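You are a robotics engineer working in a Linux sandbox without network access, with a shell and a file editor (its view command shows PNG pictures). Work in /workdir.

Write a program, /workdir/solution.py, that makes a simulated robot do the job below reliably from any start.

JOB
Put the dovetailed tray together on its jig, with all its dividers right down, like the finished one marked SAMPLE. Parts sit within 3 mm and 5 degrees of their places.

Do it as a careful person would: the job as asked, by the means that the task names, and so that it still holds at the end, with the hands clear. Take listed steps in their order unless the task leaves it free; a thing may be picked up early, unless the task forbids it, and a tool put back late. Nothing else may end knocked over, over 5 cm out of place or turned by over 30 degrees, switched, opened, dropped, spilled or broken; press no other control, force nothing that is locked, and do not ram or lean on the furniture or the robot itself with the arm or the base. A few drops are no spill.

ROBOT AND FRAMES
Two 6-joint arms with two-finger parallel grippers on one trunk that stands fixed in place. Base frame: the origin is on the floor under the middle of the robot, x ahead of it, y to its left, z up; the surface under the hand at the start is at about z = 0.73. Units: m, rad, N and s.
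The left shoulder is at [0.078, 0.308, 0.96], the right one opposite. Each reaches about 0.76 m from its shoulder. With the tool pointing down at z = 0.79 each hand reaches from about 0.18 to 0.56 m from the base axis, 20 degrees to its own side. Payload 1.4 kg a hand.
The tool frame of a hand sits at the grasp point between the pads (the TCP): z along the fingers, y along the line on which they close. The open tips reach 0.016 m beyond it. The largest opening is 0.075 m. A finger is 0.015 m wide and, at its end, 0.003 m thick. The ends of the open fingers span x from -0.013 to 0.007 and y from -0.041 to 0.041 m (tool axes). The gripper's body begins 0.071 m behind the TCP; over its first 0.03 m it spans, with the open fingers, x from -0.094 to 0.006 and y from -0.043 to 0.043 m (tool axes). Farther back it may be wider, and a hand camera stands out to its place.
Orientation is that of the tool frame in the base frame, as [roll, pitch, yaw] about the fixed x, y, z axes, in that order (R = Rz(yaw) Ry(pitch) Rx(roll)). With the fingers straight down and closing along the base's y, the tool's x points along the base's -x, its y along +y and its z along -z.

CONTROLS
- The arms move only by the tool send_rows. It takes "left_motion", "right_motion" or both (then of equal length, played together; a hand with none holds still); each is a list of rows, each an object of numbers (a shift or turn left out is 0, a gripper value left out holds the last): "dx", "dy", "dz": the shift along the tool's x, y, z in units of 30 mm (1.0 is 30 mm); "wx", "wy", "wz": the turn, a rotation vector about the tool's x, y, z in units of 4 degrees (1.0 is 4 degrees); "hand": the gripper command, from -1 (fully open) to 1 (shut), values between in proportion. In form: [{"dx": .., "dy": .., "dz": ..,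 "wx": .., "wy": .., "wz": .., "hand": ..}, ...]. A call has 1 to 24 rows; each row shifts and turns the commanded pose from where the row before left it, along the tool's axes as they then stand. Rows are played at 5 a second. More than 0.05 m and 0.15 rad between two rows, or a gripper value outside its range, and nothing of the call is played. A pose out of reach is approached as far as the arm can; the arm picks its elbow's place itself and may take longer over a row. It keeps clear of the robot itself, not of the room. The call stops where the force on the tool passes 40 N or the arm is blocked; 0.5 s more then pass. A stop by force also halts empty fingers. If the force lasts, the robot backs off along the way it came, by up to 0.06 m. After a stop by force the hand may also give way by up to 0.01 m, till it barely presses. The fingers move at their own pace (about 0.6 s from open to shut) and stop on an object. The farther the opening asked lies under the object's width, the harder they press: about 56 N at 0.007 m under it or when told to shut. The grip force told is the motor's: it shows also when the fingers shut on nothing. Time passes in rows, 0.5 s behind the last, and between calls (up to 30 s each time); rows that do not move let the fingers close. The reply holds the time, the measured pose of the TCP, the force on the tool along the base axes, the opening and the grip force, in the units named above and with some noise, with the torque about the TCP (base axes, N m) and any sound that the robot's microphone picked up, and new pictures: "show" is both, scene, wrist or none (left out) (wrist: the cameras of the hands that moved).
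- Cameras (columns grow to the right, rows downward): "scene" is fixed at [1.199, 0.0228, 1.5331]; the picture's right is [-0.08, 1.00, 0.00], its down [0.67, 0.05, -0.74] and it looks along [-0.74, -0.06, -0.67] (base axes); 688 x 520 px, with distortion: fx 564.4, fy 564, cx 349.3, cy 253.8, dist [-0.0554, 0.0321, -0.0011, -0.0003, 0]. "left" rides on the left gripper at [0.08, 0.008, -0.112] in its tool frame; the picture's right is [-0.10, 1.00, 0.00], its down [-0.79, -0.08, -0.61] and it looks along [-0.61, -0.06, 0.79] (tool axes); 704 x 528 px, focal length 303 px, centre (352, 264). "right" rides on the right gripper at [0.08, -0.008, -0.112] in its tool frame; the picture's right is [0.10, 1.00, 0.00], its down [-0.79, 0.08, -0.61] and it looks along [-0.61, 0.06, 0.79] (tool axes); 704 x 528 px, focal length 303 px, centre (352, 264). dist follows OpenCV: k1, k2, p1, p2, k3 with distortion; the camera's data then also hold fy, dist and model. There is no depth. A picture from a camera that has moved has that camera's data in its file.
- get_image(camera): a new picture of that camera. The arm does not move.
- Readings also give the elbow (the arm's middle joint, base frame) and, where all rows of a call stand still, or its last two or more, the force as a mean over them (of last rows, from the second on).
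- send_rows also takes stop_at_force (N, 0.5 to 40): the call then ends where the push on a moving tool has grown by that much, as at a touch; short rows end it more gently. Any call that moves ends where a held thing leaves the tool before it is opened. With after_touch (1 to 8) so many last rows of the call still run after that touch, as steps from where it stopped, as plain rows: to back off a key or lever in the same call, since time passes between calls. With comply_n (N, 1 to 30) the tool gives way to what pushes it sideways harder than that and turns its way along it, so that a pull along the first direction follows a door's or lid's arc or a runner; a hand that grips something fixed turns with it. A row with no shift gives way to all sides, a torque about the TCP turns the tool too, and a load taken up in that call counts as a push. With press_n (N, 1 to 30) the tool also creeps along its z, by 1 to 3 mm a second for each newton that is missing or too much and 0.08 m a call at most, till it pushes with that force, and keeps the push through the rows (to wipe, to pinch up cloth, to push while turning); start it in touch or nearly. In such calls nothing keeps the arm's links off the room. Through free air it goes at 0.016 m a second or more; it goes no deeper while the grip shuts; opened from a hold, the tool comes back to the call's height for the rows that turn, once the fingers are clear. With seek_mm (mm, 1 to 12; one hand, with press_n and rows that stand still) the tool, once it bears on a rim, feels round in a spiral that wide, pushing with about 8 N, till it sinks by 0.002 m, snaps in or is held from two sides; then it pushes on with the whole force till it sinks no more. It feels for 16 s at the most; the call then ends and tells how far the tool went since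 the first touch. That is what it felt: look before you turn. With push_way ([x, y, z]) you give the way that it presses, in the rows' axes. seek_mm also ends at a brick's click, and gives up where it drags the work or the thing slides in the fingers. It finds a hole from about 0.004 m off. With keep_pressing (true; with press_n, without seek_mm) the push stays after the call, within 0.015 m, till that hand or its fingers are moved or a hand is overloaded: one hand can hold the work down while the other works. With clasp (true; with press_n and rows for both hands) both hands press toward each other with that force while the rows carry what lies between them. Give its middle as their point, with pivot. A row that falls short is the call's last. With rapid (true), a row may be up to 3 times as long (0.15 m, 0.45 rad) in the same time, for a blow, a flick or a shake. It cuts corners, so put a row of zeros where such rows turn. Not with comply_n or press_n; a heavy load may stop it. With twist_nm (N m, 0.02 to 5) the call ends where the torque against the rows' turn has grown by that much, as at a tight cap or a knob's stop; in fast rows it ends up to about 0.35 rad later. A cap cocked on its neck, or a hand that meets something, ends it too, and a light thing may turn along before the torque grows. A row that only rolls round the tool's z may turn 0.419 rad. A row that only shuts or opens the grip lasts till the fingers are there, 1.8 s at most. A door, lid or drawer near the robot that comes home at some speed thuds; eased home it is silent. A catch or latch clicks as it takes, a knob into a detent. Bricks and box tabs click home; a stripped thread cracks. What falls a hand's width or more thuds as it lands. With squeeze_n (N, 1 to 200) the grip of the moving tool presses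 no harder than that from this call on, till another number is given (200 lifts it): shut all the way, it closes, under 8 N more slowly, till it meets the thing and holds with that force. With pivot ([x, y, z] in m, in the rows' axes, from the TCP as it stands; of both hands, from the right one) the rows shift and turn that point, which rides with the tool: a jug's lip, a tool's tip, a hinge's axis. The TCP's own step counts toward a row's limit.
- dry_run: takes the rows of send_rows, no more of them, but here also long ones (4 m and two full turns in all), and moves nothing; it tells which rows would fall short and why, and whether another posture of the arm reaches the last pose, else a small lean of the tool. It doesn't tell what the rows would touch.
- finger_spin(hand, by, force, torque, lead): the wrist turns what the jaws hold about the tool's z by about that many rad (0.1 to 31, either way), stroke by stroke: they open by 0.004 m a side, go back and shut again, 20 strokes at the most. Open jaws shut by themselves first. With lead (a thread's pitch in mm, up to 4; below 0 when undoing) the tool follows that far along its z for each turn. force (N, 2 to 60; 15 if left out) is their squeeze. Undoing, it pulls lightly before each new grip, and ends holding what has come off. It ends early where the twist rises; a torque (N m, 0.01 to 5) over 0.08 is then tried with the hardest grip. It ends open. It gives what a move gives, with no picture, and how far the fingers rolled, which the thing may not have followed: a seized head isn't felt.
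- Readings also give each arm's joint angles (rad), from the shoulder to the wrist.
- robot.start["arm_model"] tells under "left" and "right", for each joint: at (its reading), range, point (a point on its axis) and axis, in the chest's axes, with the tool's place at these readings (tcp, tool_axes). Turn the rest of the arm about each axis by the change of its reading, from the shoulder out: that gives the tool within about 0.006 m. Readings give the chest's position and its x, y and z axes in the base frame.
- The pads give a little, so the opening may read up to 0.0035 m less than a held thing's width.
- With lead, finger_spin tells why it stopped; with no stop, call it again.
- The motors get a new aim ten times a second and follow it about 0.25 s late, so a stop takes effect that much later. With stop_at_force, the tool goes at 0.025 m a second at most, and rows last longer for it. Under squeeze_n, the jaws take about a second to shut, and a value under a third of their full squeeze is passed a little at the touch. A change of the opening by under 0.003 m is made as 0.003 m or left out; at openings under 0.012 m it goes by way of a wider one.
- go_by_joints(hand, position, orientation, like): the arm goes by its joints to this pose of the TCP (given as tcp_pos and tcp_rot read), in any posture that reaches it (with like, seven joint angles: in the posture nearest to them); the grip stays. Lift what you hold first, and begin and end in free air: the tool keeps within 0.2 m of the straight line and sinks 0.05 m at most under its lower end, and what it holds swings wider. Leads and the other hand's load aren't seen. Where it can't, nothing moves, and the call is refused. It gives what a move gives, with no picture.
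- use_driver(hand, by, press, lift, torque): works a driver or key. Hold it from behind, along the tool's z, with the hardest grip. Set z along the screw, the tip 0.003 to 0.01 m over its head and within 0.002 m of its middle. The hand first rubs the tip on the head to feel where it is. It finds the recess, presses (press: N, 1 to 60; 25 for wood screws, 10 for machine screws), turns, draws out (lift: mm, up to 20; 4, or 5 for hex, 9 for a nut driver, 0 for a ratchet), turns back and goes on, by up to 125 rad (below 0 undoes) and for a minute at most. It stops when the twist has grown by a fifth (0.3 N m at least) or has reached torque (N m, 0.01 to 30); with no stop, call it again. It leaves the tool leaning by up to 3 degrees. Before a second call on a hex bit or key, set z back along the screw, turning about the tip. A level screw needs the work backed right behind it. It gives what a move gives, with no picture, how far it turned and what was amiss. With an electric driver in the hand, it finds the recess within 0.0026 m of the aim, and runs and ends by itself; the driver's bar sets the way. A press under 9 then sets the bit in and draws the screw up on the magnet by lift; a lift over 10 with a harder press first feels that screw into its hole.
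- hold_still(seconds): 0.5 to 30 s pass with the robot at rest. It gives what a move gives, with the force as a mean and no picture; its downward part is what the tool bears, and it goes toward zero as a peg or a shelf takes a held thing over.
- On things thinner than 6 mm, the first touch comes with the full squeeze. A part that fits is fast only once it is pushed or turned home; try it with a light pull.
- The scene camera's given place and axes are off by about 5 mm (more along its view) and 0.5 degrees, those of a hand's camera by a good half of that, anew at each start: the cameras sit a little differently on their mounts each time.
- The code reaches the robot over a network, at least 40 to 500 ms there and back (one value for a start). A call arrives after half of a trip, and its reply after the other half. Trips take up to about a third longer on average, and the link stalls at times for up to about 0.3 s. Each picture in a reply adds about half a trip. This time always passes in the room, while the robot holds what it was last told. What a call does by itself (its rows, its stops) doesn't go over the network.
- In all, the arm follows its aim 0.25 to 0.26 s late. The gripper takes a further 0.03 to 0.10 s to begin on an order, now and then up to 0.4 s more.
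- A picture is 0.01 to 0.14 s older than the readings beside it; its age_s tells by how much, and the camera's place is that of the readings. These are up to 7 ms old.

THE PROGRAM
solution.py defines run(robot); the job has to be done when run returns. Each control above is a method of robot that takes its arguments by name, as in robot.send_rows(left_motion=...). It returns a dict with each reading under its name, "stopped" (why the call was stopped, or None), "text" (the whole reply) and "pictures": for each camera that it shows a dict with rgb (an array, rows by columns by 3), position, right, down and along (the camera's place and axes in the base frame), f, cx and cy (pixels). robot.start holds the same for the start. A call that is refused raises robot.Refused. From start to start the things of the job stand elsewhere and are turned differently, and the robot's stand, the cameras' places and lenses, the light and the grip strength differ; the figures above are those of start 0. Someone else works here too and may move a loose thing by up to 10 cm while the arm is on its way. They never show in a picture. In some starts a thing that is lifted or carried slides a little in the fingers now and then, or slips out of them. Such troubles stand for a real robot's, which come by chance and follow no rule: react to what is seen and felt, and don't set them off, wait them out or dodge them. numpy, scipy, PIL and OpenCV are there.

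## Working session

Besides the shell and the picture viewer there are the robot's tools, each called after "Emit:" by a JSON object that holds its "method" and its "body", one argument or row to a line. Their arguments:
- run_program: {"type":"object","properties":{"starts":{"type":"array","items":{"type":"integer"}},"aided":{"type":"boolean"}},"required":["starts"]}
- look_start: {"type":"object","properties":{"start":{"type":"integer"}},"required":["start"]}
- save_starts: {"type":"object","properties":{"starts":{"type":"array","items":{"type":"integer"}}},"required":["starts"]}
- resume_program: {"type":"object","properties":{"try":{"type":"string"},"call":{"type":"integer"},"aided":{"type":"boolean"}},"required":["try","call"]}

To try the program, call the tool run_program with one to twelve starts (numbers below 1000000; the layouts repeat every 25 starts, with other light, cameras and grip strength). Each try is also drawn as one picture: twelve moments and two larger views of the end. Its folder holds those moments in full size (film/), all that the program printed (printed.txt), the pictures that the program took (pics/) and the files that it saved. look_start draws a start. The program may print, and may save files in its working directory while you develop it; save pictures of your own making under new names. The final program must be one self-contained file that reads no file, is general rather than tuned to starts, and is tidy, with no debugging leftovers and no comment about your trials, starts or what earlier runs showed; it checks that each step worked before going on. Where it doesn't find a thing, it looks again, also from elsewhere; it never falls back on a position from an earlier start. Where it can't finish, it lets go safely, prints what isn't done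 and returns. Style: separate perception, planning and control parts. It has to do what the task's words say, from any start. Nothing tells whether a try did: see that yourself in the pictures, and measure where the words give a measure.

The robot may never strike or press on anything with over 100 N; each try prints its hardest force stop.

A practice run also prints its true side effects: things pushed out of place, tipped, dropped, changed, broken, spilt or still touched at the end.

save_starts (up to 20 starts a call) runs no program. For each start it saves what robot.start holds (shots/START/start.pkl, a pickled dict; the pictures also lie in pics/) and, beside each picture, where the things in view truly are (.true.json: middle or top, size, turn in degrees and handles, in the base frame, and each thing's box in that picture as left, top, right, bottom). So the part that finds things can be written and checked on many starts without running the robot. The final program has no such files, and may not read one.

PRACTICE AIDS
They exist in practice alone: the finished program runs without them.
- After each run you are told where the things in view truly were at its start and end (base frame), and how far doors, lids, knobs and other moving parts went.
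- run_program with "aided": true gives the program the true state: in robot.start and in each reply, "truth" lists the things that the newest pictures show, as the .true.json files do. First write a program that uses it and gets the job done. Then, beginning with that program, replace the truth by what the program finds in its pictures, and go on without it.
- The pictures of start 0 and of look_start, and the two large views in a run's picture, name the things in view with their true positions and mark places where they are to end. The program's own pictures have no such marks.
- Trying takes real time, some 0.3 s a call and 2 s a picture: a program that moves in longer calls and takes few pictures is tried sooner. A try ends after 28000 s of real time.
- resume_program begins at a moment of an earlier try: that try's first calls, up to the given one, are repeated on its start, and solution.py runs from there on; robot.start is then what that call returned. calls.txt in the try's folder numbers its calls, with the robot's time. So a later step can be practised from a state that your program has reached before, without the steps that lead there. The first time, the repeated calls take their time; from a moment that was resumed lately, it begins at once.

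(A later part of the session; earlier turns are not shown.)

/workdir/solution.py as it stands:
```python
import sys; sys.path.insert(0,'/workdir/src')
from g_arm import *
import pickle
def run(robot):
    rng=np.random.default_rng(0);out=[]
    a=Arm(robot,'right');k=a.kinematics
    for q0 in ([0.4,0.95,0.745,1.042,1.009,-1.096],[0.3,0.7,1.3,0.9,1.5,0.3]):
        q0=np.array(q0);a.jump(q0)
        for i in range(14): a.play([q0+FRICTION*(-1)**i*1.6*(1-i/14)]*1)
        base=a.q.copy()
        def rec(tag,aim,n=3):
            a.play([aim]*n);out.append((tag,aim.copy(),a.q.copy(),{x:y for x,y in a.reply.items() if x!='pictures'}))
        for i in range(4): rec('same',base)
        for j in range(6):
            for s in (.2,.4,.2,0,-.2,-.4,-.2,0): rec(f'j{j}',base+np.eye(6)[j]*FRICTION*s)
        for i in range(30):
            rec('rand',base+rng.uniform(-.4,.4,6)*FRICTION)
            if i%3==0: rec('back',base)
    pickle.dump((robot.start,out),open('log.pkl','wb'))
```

```bash
cd /workdir && ls -la . src dev runs && wc -l src/*.py && cat build.py && cat src/a_geom.py src/b_model.py
```

```text
.:
total 40
drwxr-xr-x  8 agent agent 4096 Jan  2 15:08 .
drwxr-xr-x 22 root  root  4096 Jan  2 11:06 ..
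-rw-r--r--  1 agent agent  430 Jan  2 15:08 build.py
drwxr-xr-x  3 agent agent 4096 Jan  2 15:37 dev
drwxr-xr-x  2 agent agent 4096 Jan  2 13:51 pics
drwxr-xr-x  9 agent agent 4096 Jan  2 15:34 runs
drwxr-xr-x 42 agent agent 4096 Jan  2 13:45 shots
-rw-r--r--  1 agent agent  881 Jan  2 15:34 solution.py
drwxr-xr-x  3 agent agent 4096 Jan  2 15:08 src
drwxr-xr-x  3 agent agent 4096 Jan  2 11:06 start0

dev:
total 116
drwxr-xr-x 3 agent agent 4096 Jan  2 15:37 .
drwxr-xr-x 8 agent agent 4096 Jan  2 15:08 ..
drwxr-xr-x 2 agent agent 4096 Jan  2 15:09 __pycache__
-rw-r--r-- 1 agent agent 2007 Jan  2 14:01 arm0.py
-rw-r--r-- 1 agent agent 2327 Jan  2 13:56 ba0.py
-rw-r--r-- 1 agent agent 3506 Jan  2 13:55 cad0.py
-rw-r--r-- 1 agent agent  814 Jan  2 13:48 crops.py
-rw-r--r-- 1 agent agent  784 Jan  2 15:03 devlog.py
-rw-r--r-- 1 agent agent 1627 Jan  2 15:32 f1.py
-rw-r--r-- 1 agent agent  877 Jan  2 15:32 f2.py
-rw-r--r-- 1 agent agent  713 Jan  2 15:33 f3.py
-rw-r--r-- 1 agent agent  594 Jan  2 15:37 f4.py
-rw-r--r-- 1 agent agent 2709 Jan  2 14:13 fing.py
-rw-r--r-- 1 agent agent  777 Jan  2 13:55 fit0.py
-rw-r--r-- 1 agent agent  902 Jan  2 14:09 fit1.py
-rw-r--r-- 1 agent agent 1237 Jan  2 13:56 k1.py
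-rw-r--r-- 1 agent agent 2002 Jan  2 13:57 k2.py
-rw-r--r-- 1 agent agent  886 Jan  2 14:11 k3.py
-rw-r--r-- 1 agent agent 1650 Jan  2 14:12 k4.py
-rw-r--r-- 1 agent agent 1406 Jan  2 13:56 kin0.py
-rw-r--r-- 1 agent agent  705 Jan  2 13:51 mont.py
-rw-r--r-- 1 agent agent 1171 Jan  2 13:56 p0.json
-rw-r--r-- 1 agent agent  588 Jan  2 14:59 show.py
-rw-r--r-- 1 agent agent 1562 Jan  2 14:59 t1.py
-rw-r--r-- 1 agent agent 1210 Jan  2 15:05 t2.py
-rw-r--r-- 1 agent agent 9056 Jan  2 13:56 vis0.py
-rw-r--r-- 1 agent agent  341 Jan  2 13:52 zoom.py

runs:
total 36
drwxr-xr-x 9 agent agent 4096 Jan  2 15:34 .
drwxr-xr-x 8 agent agent 4096 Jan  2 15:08 ..
drwxr-xr-x 3 agent agent 4096 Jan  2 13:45 003_start3
drwxr-xr-x 4 agent agent 4096 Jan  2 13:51 004_start3
drwxr-xr-x 4 agent agent 4096 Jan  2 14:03 005_start0
drwxr-xr-x 4 agent agent 4096 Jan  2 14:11 006_start0
drwxr-xr-x 4 agent agent 4096 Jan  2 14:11 006_start1
drwxr-xr-x 5 agent agent 4096 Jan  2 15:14 007_start3
drwxr-xr-x 4 agent agent 4096 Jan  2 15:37 008_start3

src:
total 92
drwxr-xr-x 3 agent agent  4096 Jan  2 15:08 .
drwxr-xr-x 8 agent agent  4096 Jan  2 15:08 ..
drwxr-xr-x 2 agent agent  4096 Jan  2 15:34 __pycache__
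-rw-r--r-- 1 agent agent  2922 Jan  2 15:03 a_geom.py
-rw-r--r-- 1 agent agent  9697 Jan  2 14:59 b_model.py
-rw-r--r-- 1 agent agent 13481 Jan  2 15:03 c_vision.py
-rw-r--r-- 1 agent agent  7550 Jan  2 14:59 d_kinematics.py
-rw-r--r-- 1 agent agent  9260 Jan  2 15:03 e_world.py
-rw-r--r-- 1 agent agent  7261 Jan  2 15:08 f_plan.py
-rw-r--r-- 1 agent agent  7400 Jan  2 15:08 g_arm.py
-rw-r--r-- 1 agent agent 11258 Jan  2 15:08 h_skills.py
  110 src/a_geom.py
  186 src/b_model.py
  239 src/c_vision.py
  150 src/d_kinematics.py
  186 src/e_world.py
  147 src/f_plan.py
  154 src/g_arm.py
  239 src/h_skills.py
 1411 total
import glob,re,sys
final='final' in sys.argv
out=[]
for f in sorted(glob.glob('/workdir/src/*.py')):
    t=open(f).read()
    t=re.sub(r'^from [a-z]_\w+ import \*\n\n\n','\n\n',t)
    if final: t=''.join(l for l in t.splitlines(True) if not l.rstrip().endswith('#DEV'))
    out.append(t)
open('/workdir/solution.py','w').write(''.join(out))
compile(''.join(out),'solution.py','exec');print(len(''.join(out).splitlines()),'lines')
"""Assembles the dovetailed tray on its jig: sides, ends, long dividers, short dividers.

Perception fits models of the jig, the parts and the fingers to the edges in each picture.
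Planning picks, for every part, the arms, grasps and set-downs that carry it to its seat.
Control steers the soft arms by what the hand cameras see and checks every step.
"""
import itertools
import math
from collections import namedtuple

import cv2
import numpy as np
from scipy.spatial import ConvexHull
from scipy.spatial.transform import Rotation
import sys; sys.path.insert(0, '/workdir/dev'); import devlog as dev  #DEV

MM = 0.001
DEG = math.pi / 180
HANDS = ("left", "right")


# ============================================================================
# Rigid transforms
# ============================================================================

def turn(vector):
    """Rotation matrix of a rotation vector."""
    return cv2.Rodrigues(np.asarray(vector, float))[0]


def rotvec(rotation):
    return Rotation.from_matrix(rotation).as_rotvec()


def pose(position=(0, 0, 0), rotation=None):
    out = np.eye(4)
    out[:3, 3] = position
    if rotation is not None:
        out[:3, :3] = rotation
    return out


def shift(x=0.0, y=0.0, z=0.0):
    return pose((x, y, z))


def spin(x=0.0, y=0.0, z=0.0):
    return pose(rotation=turn((x, y, z)))


def inverse(t):
    return pose(-t[:3, :3].T @ t[:3, 3], t[:3, :3].T)


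def apply(t, points):
    return np.asarray(points) @ t[:3, :3].T + t[:3, 3]


def nudge(step):
    """Pose of a six-vector: shift, then rotation vector."""
    return pose(step[:3], turn(step[3:]))


def offset(a, b):
    """Six-vector that leads from pose a to pose b, in the axes of a."""
    d = inverse(a) @ b
    return np.r_[d[:3, 3], rotvec(d[:3, :3])]


def blend(a, b, share):
    return a @ nudge(offset(a, b) * share)


def spread(mm, degrees):
    """Six-vector from lengths in mm and angles in degrees, each one number or three."""
    return np.r_[np.broadcast_to(mm, 3) * MM, np.broadcast_to(degrees, 3) * DEG]


def heading(t):
    return math.atan2(t[1, 0], t[0, 0])


def wrapped(angle):
    return (angle + math.pi) % (2 * math.pi) - math.pi


def unit(vector):
    return vector / np.linalg.norm(vector)


class Frame:
    """A pose within a parent frame, with the solid that sits there, if any."""

    def __init__(self, local, parent=None, shape=None):
        self.local, self.parent, self.shape = local, parent, shape

    @property
    def world(self):
        return self.parent.world @ self.local if self.parent else self.local

    def put(self, world):
        self.local = inverse(self.parent.world) @ world if self.parent else world

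    def attach(self, parent):
        world = self.world
        self.parent = parent
        self.put(world)

    def rides_on(self, other):
        return self is other or (self.parent is not None and self.parent.rides_on(other))
from a_geom import *


# ============================================================================
# Models of the jig, the parts and the gripper (drawn in mm)
# ============================================================================

TABLE, BOARD, PLY, OAK, WALNUT, BIRCH, METAL = range(7)
ALBEDO = np.array([[215, 180, 135], [85, 72, 70], [170, 140, 95], [195, 150, 95],
                   [105, 72, 58], [200, 185, 145], [60, 62, 66]], float)
SAMPLE_STEP = 1.2 * MM


class Shape:
    """A solid made of convex pieces, with points sampled along its true edges."""

    def __init__(self, pieces, material, traced=True):
        self.material, self.traced = material, traced
        planes, points, tangents, ranks = [], [], [], []
        pieces = [np.array(piece, float) * MM for piece in pieces]
        for piece in pieces:
            hull = ConvexHull(piece)
            faces = hull.equations
            planes.append(faces[np.unique(np.round(faces, 5) + 0.0, axis=0, return_index=True)[1]])
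            for face, neighbours in enumerate(hull.neighbors):
                for corner, other in enumerate(neighbours):
                    a, b = piece[np.delete(hull.simplices[face], corner)]
                    count = int(np.linalg.norm(b - a) / SAMPLE_STEP)
                    if other > face and faces[face, :3] @ faces[other, :3] < 0.99 and count > 1:
                        points.append(a + np.outer((np.arange(count) + 0.5) / count, b - a))
                        tangents.append(np.tile(unit(b - a), (count, 1)))
                        ranks.append(np.arange(count) - count // 2)
        most = max(map(len, planes))
        self.planes = np.array([np.vstack([p] + [p[:1]] * (most - len(p))) for p in planes], np.float32)
        self.low, self.high = np.vstack(pieces).min(0), np.vstack(pieces).max(0)
        points, tangents, ranks = map(np.concatenate, (points, tangents, ranks))
        keep = self._creased(points, tangents)
        keep[np.setdiff1d(np.arange(len(points)), np.unique(np.round(points, 5) + 0.0, axis=0, return_index=True)[1])] = False
        self.points, self.tangents, self.ranks = points[keep], tangents[keep], ranks[keep]
        self.probes = self.points[self.ranks % 4 == 0]

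    def _creased(self, points, tangents):
        """Tells edges of the whole solid from mere seams between its pieces."""
        a = np.cross(tangents, (0.31, 0.57, 0.76))
        a /= np.linalg.norm(a, axis=1)[:, None]
        b = np.cross(tangents, a)
        inside = sum(self.distance(points + 0.05 * MM * (a * math.cos(t) + b * math.sin(t))) < 0
                     for t in np.arange(24) * math.pi / 12)
        return (inside != 12) & (inside != 24)

    def distance(self, points):
        """Lower bound of each point's distance from the solid; below zero inside."""
        heights = points.astype(np.float32) @ self.planes[..., :3].reshape(-1, 3).T + self.planes[..., 3].ravel()
        return heights.reshape(len(points), *self.planes.shape[:2]).max(2).min(1)

    def gap(self, points, enough):
        near = points[((points > self.low - enough) & (points < self.high + enough)).all(1)]
        return min(enough, self.distance(near).min()) if len(near) else enough

    def cast(self, origin, rays):
        """Indices of the rays that may hit, with depth and normal of their first hit."""
        with np.errstate(all="ignore"):
            a, b = (self.low - origin) / rays, (self.high - origin) / rays
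            far = np.maximum(a, b).min(1)
            index = np.flatnonzero((np.minimum(a, b).max(1) <= far) & (far > 0))
            normals = self.planes[..., :3]
            slope = (rays[index].astype(np.float32) @ normals.reshape(-1, 3).T).reshape(-1, *normals.shape[:2])
            crossing = -(normals @ origin.astype(np.float32) + self.planes[..., 3]) / slope
            entries = np.where(slope < 0, crossing, -np.inf)
            depth = entries.max(2)
            depth[(depth > np.where(slope >= 0, crossing, np.inf).min(2)) | (depth <= 0)] = np.inf
        piece, row = depth.argmin(1), np.arange(len(index))
        return index, depth[row, piece], normals[piece, entries[row, piece].argmax(1)]


def box(x0, x1, y0, y1, z0, z1):
    return list(itertools.product((x0, x1), (y0, y1), (z0, z1)))


def prism(outline, z0, z1):
    return [(x, y, z) for x, y in outline for z in (z0, z1)]


def mirrored(pieces):
    return pieces + [[(-x, y, z) for x, y, z in piece] for piece in pieces]


def side_shape():
    half = [box(23.4, 56.6, 3, 7, 0, 48), box(63.4, 80, 3, 7, 0, 48), box(55, 85, -4, 4, -8, 0),
            prism([(80, -0.3), (80, 7), (100.05, 7), (97.95, -0.3)], 0, 48),
            prism([(120, -0.3), (120, 7), (107.95, 7), (110.05, -0.3)], 0, 48)]
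    middle = [box(-120, 120, -7, -0.3, 0, 48), box(-80, 80, -0.3, 3, 0, 48), box(-16.6, 16.6, 3, 7, 0, 48)]
    return Shape(mirrored(half) + middle, OAK)


def end_shape():
    tail = (prism([(63.6, -3.4), (63.6, 3.4), (71, 5.45), (71, -5.45)], 4.4, 43.6)
            + prism([(63.6, -2.2), (63.6, 2.2), (69.5, 4.2), (69.5, -4.2)], 0, 48))
    middle = [box(-63.6, 63.6, -7, 3, 0, 48), box(-18.1, 18.1, 3, 7, 0, 48)]
    return Shape(mirrored([box(24.9, 63.6, 3, 7, 0, 48), tail]) + middle, WALNUT)


def divider_shape(length, slots, web):
    def octagon(x0, x1, z0, z1, cut):
        return [(x0 + cut, z0), (x1 - cut, z0), (x1, z0 + cut), (x1, z1 - cut),
                (x1 - cut, z1), (x0 + cut, z1), (x0, z1 - cut), (x0, z0 + cut)]

    def tooth(x0, x1):
        return ([(x, y, z) for x, z in octagon(x0, x1, 0, 40, 1.6) for y in (-2.5, 2.5)]
                + [(x, y, z) for x, z in octagon(x0 + 0.5, x1 - 0.5, 0.5, 39.5, 1.35) for y in (-3, 3)])

    cuts = [-length / 2] + [slot + wall for slot in slots for wall in (-3.4, 3.4)] + [length / 2]
    teeth = [tooth(a, b) for a, b in zip(cuts[::2], cuts[1::2])]
    return Shape(teeth + [box(6 - length / 2, length / 2 - 6, -3, 3, *web)], BIRCH)


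def bottom_shape():
    half = [box(75.4, 84, -126, 126, 0, 12), box(66.6, 75.4, -126, -85.4, 0, 12),
            box(66.6, 75.4, -54.6, 54.6, 0, 12), box(66.6, 75.4, 85.4, 126, 0, 12)]
    return Shape(mirrored(half) + [box(-66.6, 66.6, -126, 126, 0, 12)], OAK)


def corner_blocks_shape():
    return Shape(mirrored([piece for s in (-1, 1) for piece in (
        box(84.8, 96.4, s * 100.7, s * 138.4, 0, 8), box(58.7, 84.8, s * 126.8, s * 138.4, 0, 8))]), BIRCH)


def rack_shape(rails, y0, y1, slots):
    cuts = [y0] + [y + s * (width + 1.3) / 2 for y, width in slots for s in (-1, 1)] + [y1]
    pieces = [box(x - 6.9, x + 6.9, y0, y1, 0, 10) for x in rails]
    pieces += [box(x - 6.9, x + 6.9, a, b, 10, 23.8) for x in rails for a, b in zip(cuts[::2], cuts[1::2])]
    return Shape(pieces, BIRCH)


# A finger in sections along the tool's z: z, near x, far x, inner y and outer y from the pad's plane.
FINGER = [(16, 0.4, -4, 1.6, 2), (10, 6.3, -4.6, 0.1, 2.8), (0, 5.9, -14.8, 0.1, 4.7), (-20, 7.3, -32, 1.1, 7.7),
          (-40, 6.3, -48, 2, 17.3), (-56, 6.8, -60, 2.9, 23.3), (-66, 3.3, -70, 1.4, 25.5)]


def finger_shape(sign):
    rings = [[(x, sign * y, z) for x in (near, far) for y in (inner, outer)] for z, near, far, inner, outer in FINGER]
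    return Shape([a + b for a, b in zip(rings, rings[1:])], METAL)


FINGER_SHAPES = [finger_shape(1), finger_shape(-1)]
CARRIAGE_SHAPES = [Shape([box(-75, 7, -s * 36, s * 28, -82, -62)], METAL, traced=False) for s in (1, -1)]
PALM_SHAPE = Shape([box(-96, 9, -46, 46, -104, -69), box(-80, 4, -38, 38, -200, -104)], METAL, traced=False)
CAMERA_SHAPE = Shape([box(0, 102, -28, 28, -135, -92)], METAL, traced=False)

# A part's frame: x along it, y through it toward its grooves, z up from its foot.
Kind = namedtuple("Kind", "name shape length thickness height sink reversible")
SIDE = Kind("side", side_shape(), 240 * MM, 14 * MM, 48 * MM, 8 * MM, False)
END = Kind("end", end_shape(), 142 * MM, 14 * MM, 48 * MM, 48 * MM, False)
LONG = Kind("long divider", divider_shape(201, (-60, -20, 20, 60), (1, 19.5)), 201 * MM, 6 * MM, 40 * MM, 48 * MM, True)
SHORT = Kind("short divider", divider_shape(135, (-21.5, 21.5), (20.5, 39)), 135 * MM, 6 * MM, 40 * MM, 48 * MM, True)

# The jig's frame: on the board's top, under the middle of the tray's bottom, y along the board.
BOARD_HEIGHT = 20 * MM
FLOOR = 12 * MM
BOTTOM_SHAPE = bottom_shape()
JIG_SHAPES = [
    Shape([box(-102, 162, -390, 390, -20, 0)], BOARD),
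    corner_blocks_shape(),
    rack_shape((5, 55), 185, 355, [(200, 6), (244, 6), (290, 14), (340, 14)]),
    rack_shape((-37, 37), -376, -153, [(-361, 14), (-316, 14), (-276, 6), (-240, 6), (-204, 6), (-168, 6)])]


def spot(x, y, z, degrees):
    return shift(x * MM, y * MM, z * MM) @ spin(z=degrees * DEG)


SLOTS = ([(SIDE, spot(30, y, 10, 0)) for y in (290, 340)] + [(END, spot(0, y, 10, 180)) for y in (-316, -361)]
         + [(LONG, spot(30, y, 10, 0)) for y in (200, 244)]
         + [(SHORT, spot(0, y, 10, 0)) for y in (-168, -204, -240, -276)])

# A seat's hosts are the seats of the parts that hold its two ends; a side is held by the bottom.
Seat = namedtuple("Seat", "name kind spot hosts")
SEATS = [
    Seat("far side", SIDE, spot(71, 0, 12, 90), ()),
    Seat("near side", SIDE, spot(-71, 0, 12, -90), ()),
    Seat("right end", END, spot(0, -104, 12, 0), ("near side", "far side")),
    Seat("left end", END, spot(0, 104, 12, 180), ("far side", "near side")),
    Seat("far long divider", LONG, spot(21.5, 0, 12, 90), ("right end", "left end")),
    Seat("near long divider", LONG, spot(-21.5, 0, 12, 90), ("right end", "left end")),
] + [Seat(f"short divider {i + 1}", SHORT, spot(0, y, 12, 0), ("near side", "far side"))
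     for i, y in enumerate((60, 20, -20, -60))]
```

```bash
cd /workdir && cat src/c_vision.py src/d_kinematics.py
```

```text
from b_model import *


# ============================================================================
# Perception: fitting the models to the edges in a picture
# ============================================================================

class Outline:
    """Points on the edges that a picture should show."""

    def __init__(self, bodies, owner, points, tangents, contrast, clean):
        self.bodies, self.owner, self.points, self.tangents = bodies, owner, points, tangents
        self.contrast, self.clean = contrast, clean

    def of(self, bodies):
        return np.isin(self.owner, [i for i, body in enumerate(self.bodies) if body in bodies])

    def riding_on(self, frame):
        return np.array([body.rides_on(frame) for body in self.bodies])[self.owner]


class View:
    """One picture, with the frame of the camera that took it."""

    def __init__(self, picture, camera):
        self.camera = camera
        self.focal = np.array([picture["f"], picture.get("fy", picture["f"])])
        self.centre = np.array([picture["cx"], picture["cy"]]) - 0.5
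        self.rgb = np.asarray(picture["rgb"])
        if np.any(picture.get("dist", 0)):
            matrix = np.array([[self.focal[0], 0, self.centre[0]], [0, self.focal[1], self.centre[1]], [0, 0, 1]])
            self.rgb = cv2.undistort(self.rgb, matrix, np.asarray(picture["dist"], float))
        self.image = cv2.GaussianBlur(self.rgb.astype(np.float32), (0, 0), 0.6)
        self.size = np.array(self.rgb.shape[1::-1])
        self._maps = {}

    def project(self, points):
        return points[..., :2] / points[..., 2:] * self.focal + self.centre

    def rays(self, pixels):
        return np.column_stack([(pixels - self.centre) / self.focal, np.ones(len(pixels))])

    def cast(self, bodies, pixels):
        """Depth, normal and index of the body seen at each pixel (-1 for none)."""
        rays, camera = self.rays(pixels), self.camera.world
        depth, normal, owner = np.full(len(rays), np.inf), np.zeros((len(rays), 3)), np.full(len(rays), -1)
        for i, body in enumerate(bodies):
            world = body.world
            seen_from = inverse(world) @ camera
            index, far, facing = body.shape.cast(seen_from[:3, 3], rays @ seen_from[:3, :3].T)
            nearer = far < depth[index]
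            index = index[nearer]
            depth[index], normal[index], owner[index] = far[nearer], facing[nearer] @ world[:3, :3].T, i
        return depth, normal, owner

    def locate(self, bodies, owner, points, tangents):
        """Camera coordinates, pixels and image normals of edge points, and the pixels that a metre of edge takes."""
        to_camera = inverse(self.camera.world)
        poses = np.array([to_camera @ body.world for body in bodies])[owner]
        place = np.einsum("nij,nj->ni", poses[:, :3, :3], points) + poses[:, :3, 3]
        place[:, 2] = np.maximum(place[:, 2], 1e-4)
        pixels = self.project(place)
        along = self.project(place + 1e-5 * np.einsum("nij,nj->ni", poses[:, :3, :3], tangents)) - pixels
        stretch = np.linalg.norm(along, axis=1) + 1e-12
        return place, pixels, along[:, ::-1] * (-1, 1) / stretch[:, None], stretch / 1e-5

    def outline(self, bodies, only=None, spacing=5.0):
        """The visible edges of the bodies (or of some of them), about `spacing` pixels from point to point."""
        traced = [(i, body.shape) for i, body in enumerate(bodies) if body.shape.traced and (not only or body in only)]
        owner = np.concatenate([np.full(len(shape.points), i) for i, shape in traced])
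        points, tangents, ranks = (np.concatenate([getattr(shape, name) for _, shape in traced])
                                   for name in ("points", "tangents", "ranks"))
        place, pixels, normal, stretch = self.locate(bodies, owner, points, tangents)
        every = np.clip(np.round(spacing / (stretch * SAMPLE_STEP)), 1, 40).astype(int)
        keep = np.flatnonzero((place[:, 2] > 0.03) & (ranks % every == 0) & (stretch * place[:, 2] > 0.1 * self.focal[0])
                              & ((pixels > 5) & (pixels < self.size - 6)).all(1))
        keep = keep[self.cast(bodies, pixels[keep])[0] > place[keep, 2] - 0.5 * MM]
        across = np.array([-2.5, -0.3, 0.3, 2.5])[:, None, None] * normal[keep]
        depth, facing, seen = self.cast(bodies, (pixels[keep] + across).reshape(-1, 2))
        depth, facing, seen = np.minimum(depth, 9).reshape(4, -1), facing.reshape(4, -1, 3), seen.reshape(4, -1)
        material = np.array([body.shape.material for body in bodies] + [TABLE])[seen]
        upward = np.where(seen < 0, 1, facing[..., 2])
        material[(material == BOARD) & (upward < 0.5)] = PLY
        colour = ALBEDO[material] * (0.62 + 0.38 * np.clip(upward, 0, 1))[..., None]

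        def alike(a, b):
            return (seen[a] == seen[b]) & (((facing[a] - facing[b]) ** 2).sum(1) < 0.1)

        edge = (~alike(1, 2) | (np.abs(depth[1] - depth[2]) > 4 * MM)) & (seen[1:3] == owner[keep]).any(0)
        edge &= (material[1:3] != METAL).any(0)
        edge &= np.array([body.shape.traced for body in bodies] + [True])[seen].all(0)
        edge &= (material[1:3] != METAL).all(0) | (np.array([b.shape.material for b in bodies])[owner[keep]] == METAL)
        clean = alike(0, 1) & alike(2, 3)
        keep = keep[edge]
        return Outline(bodies, owner[keep], points[keep], tangents[keep], (colour[2] - colour[1])[edge], clean[edge])

    def match(self, pixels, normal, contrast, reach):
        """Offset along each normal to the picture's best-fitting edge, and that edge's strength."""
        steps = np.arange(-reach - 1.5, reach + 1.51, 0.5)
        line = pixels[:, None] + steps[None, :, None] * normal[:, None]
        along = normal[:, None, ::-1] * (1, -1)
        profile = sum(cv2.remap(self.image, (line + k * along).astype(np.float32), None, cv2.INTER_CUBIC,
                                borderMode=cv2.BORDER_REPLICATE) for k in (-1.5, 0, 1.5)) / 3
        slope, steps = profile[:, 2:] - profile[:, :-2], steps[2:-2]
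        size = np.linalg.norm(contrast, axis=1)[:, None]
        signed = (slope * (contrast / (size + 1e-9))[:, None]).sum(2)
        score = np.where(size > 60, signed, np.linalg.norm(slope, axis=2))
        before, here, after = score[:, :-2], score[:, 1:-1], score[:, 2:]
        peak = (here > before) & (here >= after) & (here > 5)
        merit = np.where(peak, np.sqrt(np.abs(here)) * np.exp(-0.5 * (steps / (0.7 * reach)) ** 2), 0)
        best = np.arange(len(pixels)), merit.argmax(1)
        found = merit[best] > 0
        fine = 0.25 * (before[best] - after[best]) / np.minimum(before[best] - 2 * here[best] + after[best], -1e-6)
        return np.where(found, steps[best[1]] + fine, 0), np.where(found, here[best], 0)

    def edge_maps(self, blur):
        """For 12 directions, how near each pixel is to an edge brightening that way; then 6 for either way."""
        if 0 not in self._maps:
            smooth = np.log(cv2.GaussianBlur(self.image, (0, 0), 0.9) + 15)
            gx, gy = (cv2.Sobel(smooth, cv2.CV_32F, *order) / 8 for order in ((1, 0), (0, 1)))
            channel = (gx ** 2 + gy ** 2).argmax(2)[..., None]
            gx, gy = (np.take_along_axis(g, channel, 2)[..., 0] for g in (gx, gy))
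            size = np.hypot(gx, gy) + 1e-6
            strength = np.clip(size / 0.035 - 0.3, 0, 1)
            maps = [np.clip((gx * math.cos(a) + gy * math.sin(a)) / size, 0, 1) ** 8 * strength
                    for a in np.arange(12) * math.pi / 6]
            self._maps[0] = [m.astype(np.float32) for m in maps + [maps[i] + maps[i + 6] for i in range(6)]]
        if blur not in self._maps:
            square = np.ones((int(blur) | 1,) * 2, np.uint8)
            self._maps[blur] = np.array([cv2.GaussianBlur(cv2.dilate(m, square), (0, 0), 0.6 * blur)
                                         for m in self._maps[0]])
        return self._maps[blur]


def camera_pose(picture):
    axes = np.column_stack([picture["right"], picture["down"], picture["along"]])
    return pose(picture["position"], Rotation.from_matrix(axes).as_matrix())


def measure(view, outline, reach):
    place, pixels, normal, _ = view.locate(outline.bodies, outline.owner, outline.points, outline.tangents)
    if not len(place):
        return place, normal, np.zeros(0), np.zeros(0)
    return (place, normal) + view.match(pixels, normal, outline.contrast, reach)


def fit(view, bodies, beliefs, reaches=(5, 3, 2, 2), only=None):
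    """Moves the frames in `beliefs`, a dict of frame: (expected local pose, spread), onto the picture's edges."""
    frames = list(beliefs)
    stiffness = np.concatenate([beliefs[frame][1] for frame in frames]) ** -2.0
    outline, moved = None, math.inf
    for reach in reaches:
        if moved > 1.0:
            outline, moved = view.outline(bodies, only), 0.0
        place, normal, miss, strength = measure(view, outline, reach)
        scaled = normal * view.focal / place[:, 2:]
        gradient = np.column_stack([scaled, -(scaled * place[:, :2]).sum(1) / place[:, 2]])
        columns = []
        for frame in frames:
            seen = inverse(view.camera.world) @ frame.world
            sign = outline.riding_on(frame).astype(float) - view.camera.rides_on(frame)
            pull = gradient @ seen[:3, :3] * sign[:, None]
            columns += [pull, np.cross((place - seen[:3, 3]) @ seen[:3, :3], pull)]
        jacobian = np.hstack(columns)
        expected = np.concatenate([offset(frame.local, beliefs[frame][0]) for frame in frames])
        trust = np.minimum(strength / 25, 1) * np.where(outline.clean, 1, 0.3)
        step = np.zeros(len(expected))
        for _ in range(6):
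            weighted = jacobian.T * (trust / (1 + ((miss - jacobian @ step) * 5 / reach) ** 2))
            step = np.linalg.solve(weighted @ jacobian + np.diag(stiffness), weighted @ miss + stiffness * expected)
        for frame, change in zip(frames, step.reshape(-1, 6)):
            frame.local = frame.local @ nudge(change)
        moved += np.percentile(np.abs(jacobian @ step), 95) if len(miss) else 0
    return Evidence(view, view.outline(bodies, only) if moved > 1.0 else outline)


class Evidence:
    """How well a picture bears out the edges that the models predict."""

    def __init__(self, view, outline):
        self.outline = outline
        _, _, miss, strength = measure(view, outline, 2)
        self.found = (strength > 0) & (np.abs(miss) < 0.9)
        self.weight = np.clip(np.linalg.norm(outline.contrast, axis=1) / 60, 0.25, 1) * np.where(outline.clean, 1, 0.4)

    def amount(self, *bodies):
        return self.weight[self.outline.of(bodies)].sum()

    def support(self, *bodies):
        return (self.weight * self.found)[self.outline.of(bodies)].sum() / (self.amount(*bodies) + 2)

    def merit(self, *bodies):
        return self.support(*bodies) * self.amount(*bodies) ** 0.2


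def search(view, outline, pivot, span, blurs=(7, 5, 3, 2), tries=3000, keep=1):
    """Shifts and turns of the outline about a pivot, within a span, that lay it best onto the picture's edges.

    They are returned as transforms in the base frame, the best first.
    """
    rng = np.random.default_rng(0)
    place, _, normal, _ = view.locate(outline.bodies, outline.owner, outline.points, outline.tangents)
    size = np.linalg.norm(outline.contrast, axis=1)
    chosen = np.argsort(-rng.random(len(size)) * np.minimum(size + 20, 80) * (outline.clean + 0.5))[:250]
    if len(chosen) < 8:
        return [np.eye(4)]
    normal = normal[chosen] * np.where(outline.contrast[chosen].sum(1) < 0, -1, 1)[:, None]
    direction = np.round(np.arctan2(normal[:, 1], normal[:, 0]) * 6 / math.pi).astype(int)
    layer = np.where(size[chosen] > 60, direction % 12, 12 + direction % 6)
    seen = inverse(view.camera.world) @ pivot
    local = apply(inverse(seen), place[chosen])

    def project(steps):
        turns = seen[:3, :3] @ Rotation.from_rotvec(steps[:, 3:]).as_matrix()
        points = local @ turns.transpose(0, 2, 1) + apply(seen, steps[:, :3])[:, None]
        points[..., 2] = np.maximum(points[..., 2], 0.01)
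        return view.project(points)

    def score(steps, blur):
        pixels = np.clip(project(steps), 0, view.size - 1).round().astype(int)
        return view.edge_maps(blur)[layer, pixels[..., 1], pixels[..., 0]].mean(1)

    base = project(np.zeros((1, 6)))
    pixels_per_unit = np.median(np.linalg.norm(project(np.eye(6) * 1e-4) - base, axis=2), axis=1) / 1e-4 + 1e-6
    steps = np.vstack([np.zeros(6), rng.uniform(-1, 1, (tries, 6)) * span])
    scores = np.concatenate([score(chunk, blurs[0]) for chunk in np.array_split(steps, tries // 2000 + 1)])
    steps = steps[np.argsort(-scores)[:40]]
    for blur in np.repeat(blurs, 2):
        jitter = rng.normal(size=(len(steps), 30, 6)) * np.minimum(span / 3, 0.5 * blur / pixels_per_unit)
        jitter[:, 0] = 0
        trials = np.clip(steps[:, None] + jitter, -1.2 * span, 1.2 * span)
        scores = score(trials.reshape(-1, 6), blur).reshape(len(steps), -1)
        steps = trials[np.arange(len(steps)), scores.argmax(1)][np.argsort(-scores.max(1))]
        steps = steps[:max(12, len(steps) * 3 // 4)]
    pixels, distinct = project(steps), [0]
    for i in range(1, len(steps)):
        if all(np.median(np.linalg.norm(pixels[i] - pixels[j], axis=1)) > 5 for j in distinct):
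            distinct.append(i)
    return [pivot @ nudge(steps[i]) @ inverse(pivot) for i in distinct[:keep]]
from c_vision import *


# ============================================================================
# Kinematics
# ============================================================================

JOINTS = [0, 1, 3, 4, 5, 6]
SWING, SHOULDER, ELBOW, PITCH, ROLL, TWIST = range(6)


def read_tool(reply, hand):
    return pose(reply[hand + "_tcp_pos"], Rotation.from_euler("xyz", reply[hand + "_tcp_rot"]).as_matrix())


def angle_about(axis, a, b):
    """Angle that turns vector a toward vector b about an axis."""
    across = axis[0] * (a[1] * b[2] - a[2] * b[1]) + axis[1] * (a[2] * b[0] - a[0] * b[2]) \
        + axis[2] * (a[0] * b[1] - a[1] * b[0])
    return math.atan2(across, a @ b - (a @ axis) * (b @ axis))


class Kinematics:
    """An arm with a vertical swing, three parallel pitch joints, and a roll and a twist that cross."""

    def __init__(self, start, hand):
        model = start["arm_model"][hand]
        chest = pose(start["chest position"], Rotation.from_matrix(np.array(start["chest axes"]).T).as_matrix())
        self.rest = np.array(model["at"])[JOINTS]
        self.limits = np.array(model["range"])[JOINTS]
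        self.points = apply(chest, np.array(model["point"])[JOINTS])
        self.axes = np.array([unit(chest[:3, :3] @ model["axis"][j]) for j in JOINTS])
        self.tool = chest @ pose(model["tcp"], Rotation.from_matrix(np.array(model["tool_axes"]).T).as_matrix())
        self.wrist = self.points[TWIST] + self.axes[TWIST] * (self.axes[TWIST] @ (self.points[ROLL] - self.points[TWIST]))
        self.wrist_in_tool = apply(inverse(self.tool), self.wrist)
        self.upper, self.fore = np.diff(self.points[SHOULDER:PITCH + 1], axis=0)
        self.straight = self.rest[ELBOW] - angle_about(self.axes[ELBOW], self.upper, self.fore)

    def chain(self, q):
        """Pose of the tool, and point and direction of every joint's axis."""
        rotation, position, points, axes = np.eye(3), np.zeros(3), [], []
        for axis, point, angle in zip(self.axes, self.points, q - self.rest):
            points.append(rotation @ point + position)
            axes.append(rotation @ axis)
            rotation = rotation @ turn(axis * angle)
            position = points[-1] - rotation @ point
        return pose(position, rotation) @ self.tool, np.array(points), np.array(axes)

    def forward(self, q):
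        return self.chain(q)[0]

    def jacobian(self, q, point=None):
        tool, points, axes = self.chain(q)
        return np.vstack([np.cross(axes, (tool[:3, 3] if point is None else point) - points).T, axes.T])

    def inverse(self, tool):
        """Joint angles, elbow up, for a pose of the tool; None where it is too far."""
        swing, pitch, roll, twist = self.axes[[SWING, PITCH, ROLL, TWIST]]
        base = self.points[SWING]
        wrist = apply(tool, self.wrist_in_tool) - base
        q = np.zeros(6)
        q[SWING] = angle_about(swing, self.wrist - base, wrist)
        back = turn(-swing * q[SWING])
        rotation = back @ tool[:3, :3] @ self.tool[:3, :3].T
        pointing = rotation @ twist
        level = np.cross(pitch, roll) * np.sign(np.cross(pitch, roll) @ twist)
        q[ROLL] = angle_about(roll, twist, level * math.sqrt(max(0, 1 - (pointing @ pitch) ** 2)) + pitch * (pointing @ pitch))
        rolled = turn(roll * q[ROLL])
        total = angle_about(pitch, rolled @ twist, pointing)
        pitched = turn(pitch * total)
        q[TWIST] = angle_about(twist, roll, (pitched @ rolled).T @ rotation @ roll)
        reach = back @ wrist + base - pitched @ (self.wrist - self.points[PITCH]) - self.points[SHOULDER]
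        a, b = np.linalg.norm(self.upper), np.linalg.norm(self.fore)
        bend = (reach @ reach - a * a - b * b) / (2 * a * b)
        if abs(bend) > 1:
            return None
        q[ELBOW] = self.straight + math.acos(bend) - self.rest[ELBOW]
        q[SHOULDER] = angle_about(pitch, self.upper + turn(pitch * q[ELBOW]) @ self.fore, reach)
        q[PITCH] = total - q[SHOULDER] - q[ELBOW]
        return wrapped(q + self.rest)

    def margin(self, q):
        """Angle left to the nearest joint limit or to the straight elbow."""
        if q is None:
            return -1.0
        return min((q - self.limits[:, 0]).min(), (self.limits[:, 1] - q).min(), (q[ELBOW] - self.straight - 0.15) / 2)

    def read(self, reply, hand):
        """Joint angles of a reply, refined by its finer reading of the tool's position."""
        q = np.array(reply[hand + "_joint angles"])[JOINTS]
        model, read = self.forward(q), read_tool(reply, hand)
        weight = np.r_[[1 / 0.00008] * 3, [1 / 0.0004] * 3]
        error = np.r_[read[:3, 3] - model[:3, 3], rotvec(read[:3, :3] @ model[:3, :3].T)]
        system = np.vstack([self.jacobian(q) * weight[:, None], np.eye(6) / 0.0004])
        return q + np.linalg.lstsq(system, np.r_[error * weight, np.zeros(6)], rcond=None)[0]


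class Calibration:
    """Learns from the hand camera where the tool truly is for given joint readings."""

    PRIOR = np.r_[[0.025] * 6, 0.0, 0.04, 0.06, 0.1, 0.1, 0.0, spread(8, 0.4), spread(2, 0.4)]
    RIPPLE, NOISE = spread(2, 0.3), spread(1.2, 0.2)

    def __init__(self, kinematics):
        self.kinematics, self.samples = kinematics, []
        self.weights = self.last_miss = None

    def _features(self, q):
        """Effects on the tool of offsets of the joints, their sag, and offsets of the base and of the tool."""
        tool, points, axes = self.kinematics.chain(q)
        levers = np.cross(axes, tool[:3, 3] - points)
        joints = np.vstack([levers.T, axes.T])
        base, hand = np.eye(6), np.kron(np.eye(2), tool[:3, :3])
        base[:3, 3:] = np.cross(np.eye(3), tool[:3, 3] - points[SHOULDER]).T
        return np.hstack([joints, joints * levers[:, 2], base, hand]) * self.PRIOR

    def _covariance(self, q, features):
        closeness = np.exp(-((self.qs - q) ** 2).sum(1) / (2 * 0.4 ** 2))
        return features @ self.features.T + np.kron(closeness, np.diag(self.RIPPLE ** 2))

    def _error(self, q):
        if self.weights is None:
            return np.zeros(6)
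        recent = math.exp(-((self.qs[-1] - q) ** 2).sum() / (2 * 0.3 ** 2))
        return self._covariance(q, self._features(q)) @ self.weights + recent * self.last_miss

    def add(self, q, true_tool):
        read = self.kinematics.forward(q)
        error = np.r_[true_tool[:3, 3] - read[:3, 3], rotvec(true_tool[:3, :3] @ read[:3, :3].T)]
        self.samples = [s for s in self.samples if np.abs(s[0] - q).max() > 0.06][-50:] + [(q, self._features(q), error)]
        self.qs = np.array([s[0] for s in self.samples])
        self.features = np.vstack([s[1] for s in self.samples])
        matrix = np.vstack([self._covariance(*s[:2]) for s in self.samples]) + np.diag(np.tile(self.NOISE ** 2, len(self.qs)))
        self.weights = np.linalg.solve(matrix, np.concatenate([s[2] for s in self.samples]))
        self.last_miss = self.weights[-6:] * self.NOISE ** 2

    def forward(self, q):
        read, error = self.kinematics.forward(q), self._error(q)
        return pose(read[:3, 3] + error[:3], turn(error[3:]) @ read[:3, :3])

    def inverse(self, tool, near):
        """Joint readings that put the true tool at a pose; None where it is too far."""
        q = near
        for _ in range(4):
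            error = self._error(q)
            solved = self.kinematics.inverse(pose(tool[:3, 3] - error[:3], turn(-error[3:]) @ tool[:3, :3]))
            if solved is None:
                return None
            q = solved
        return q
```

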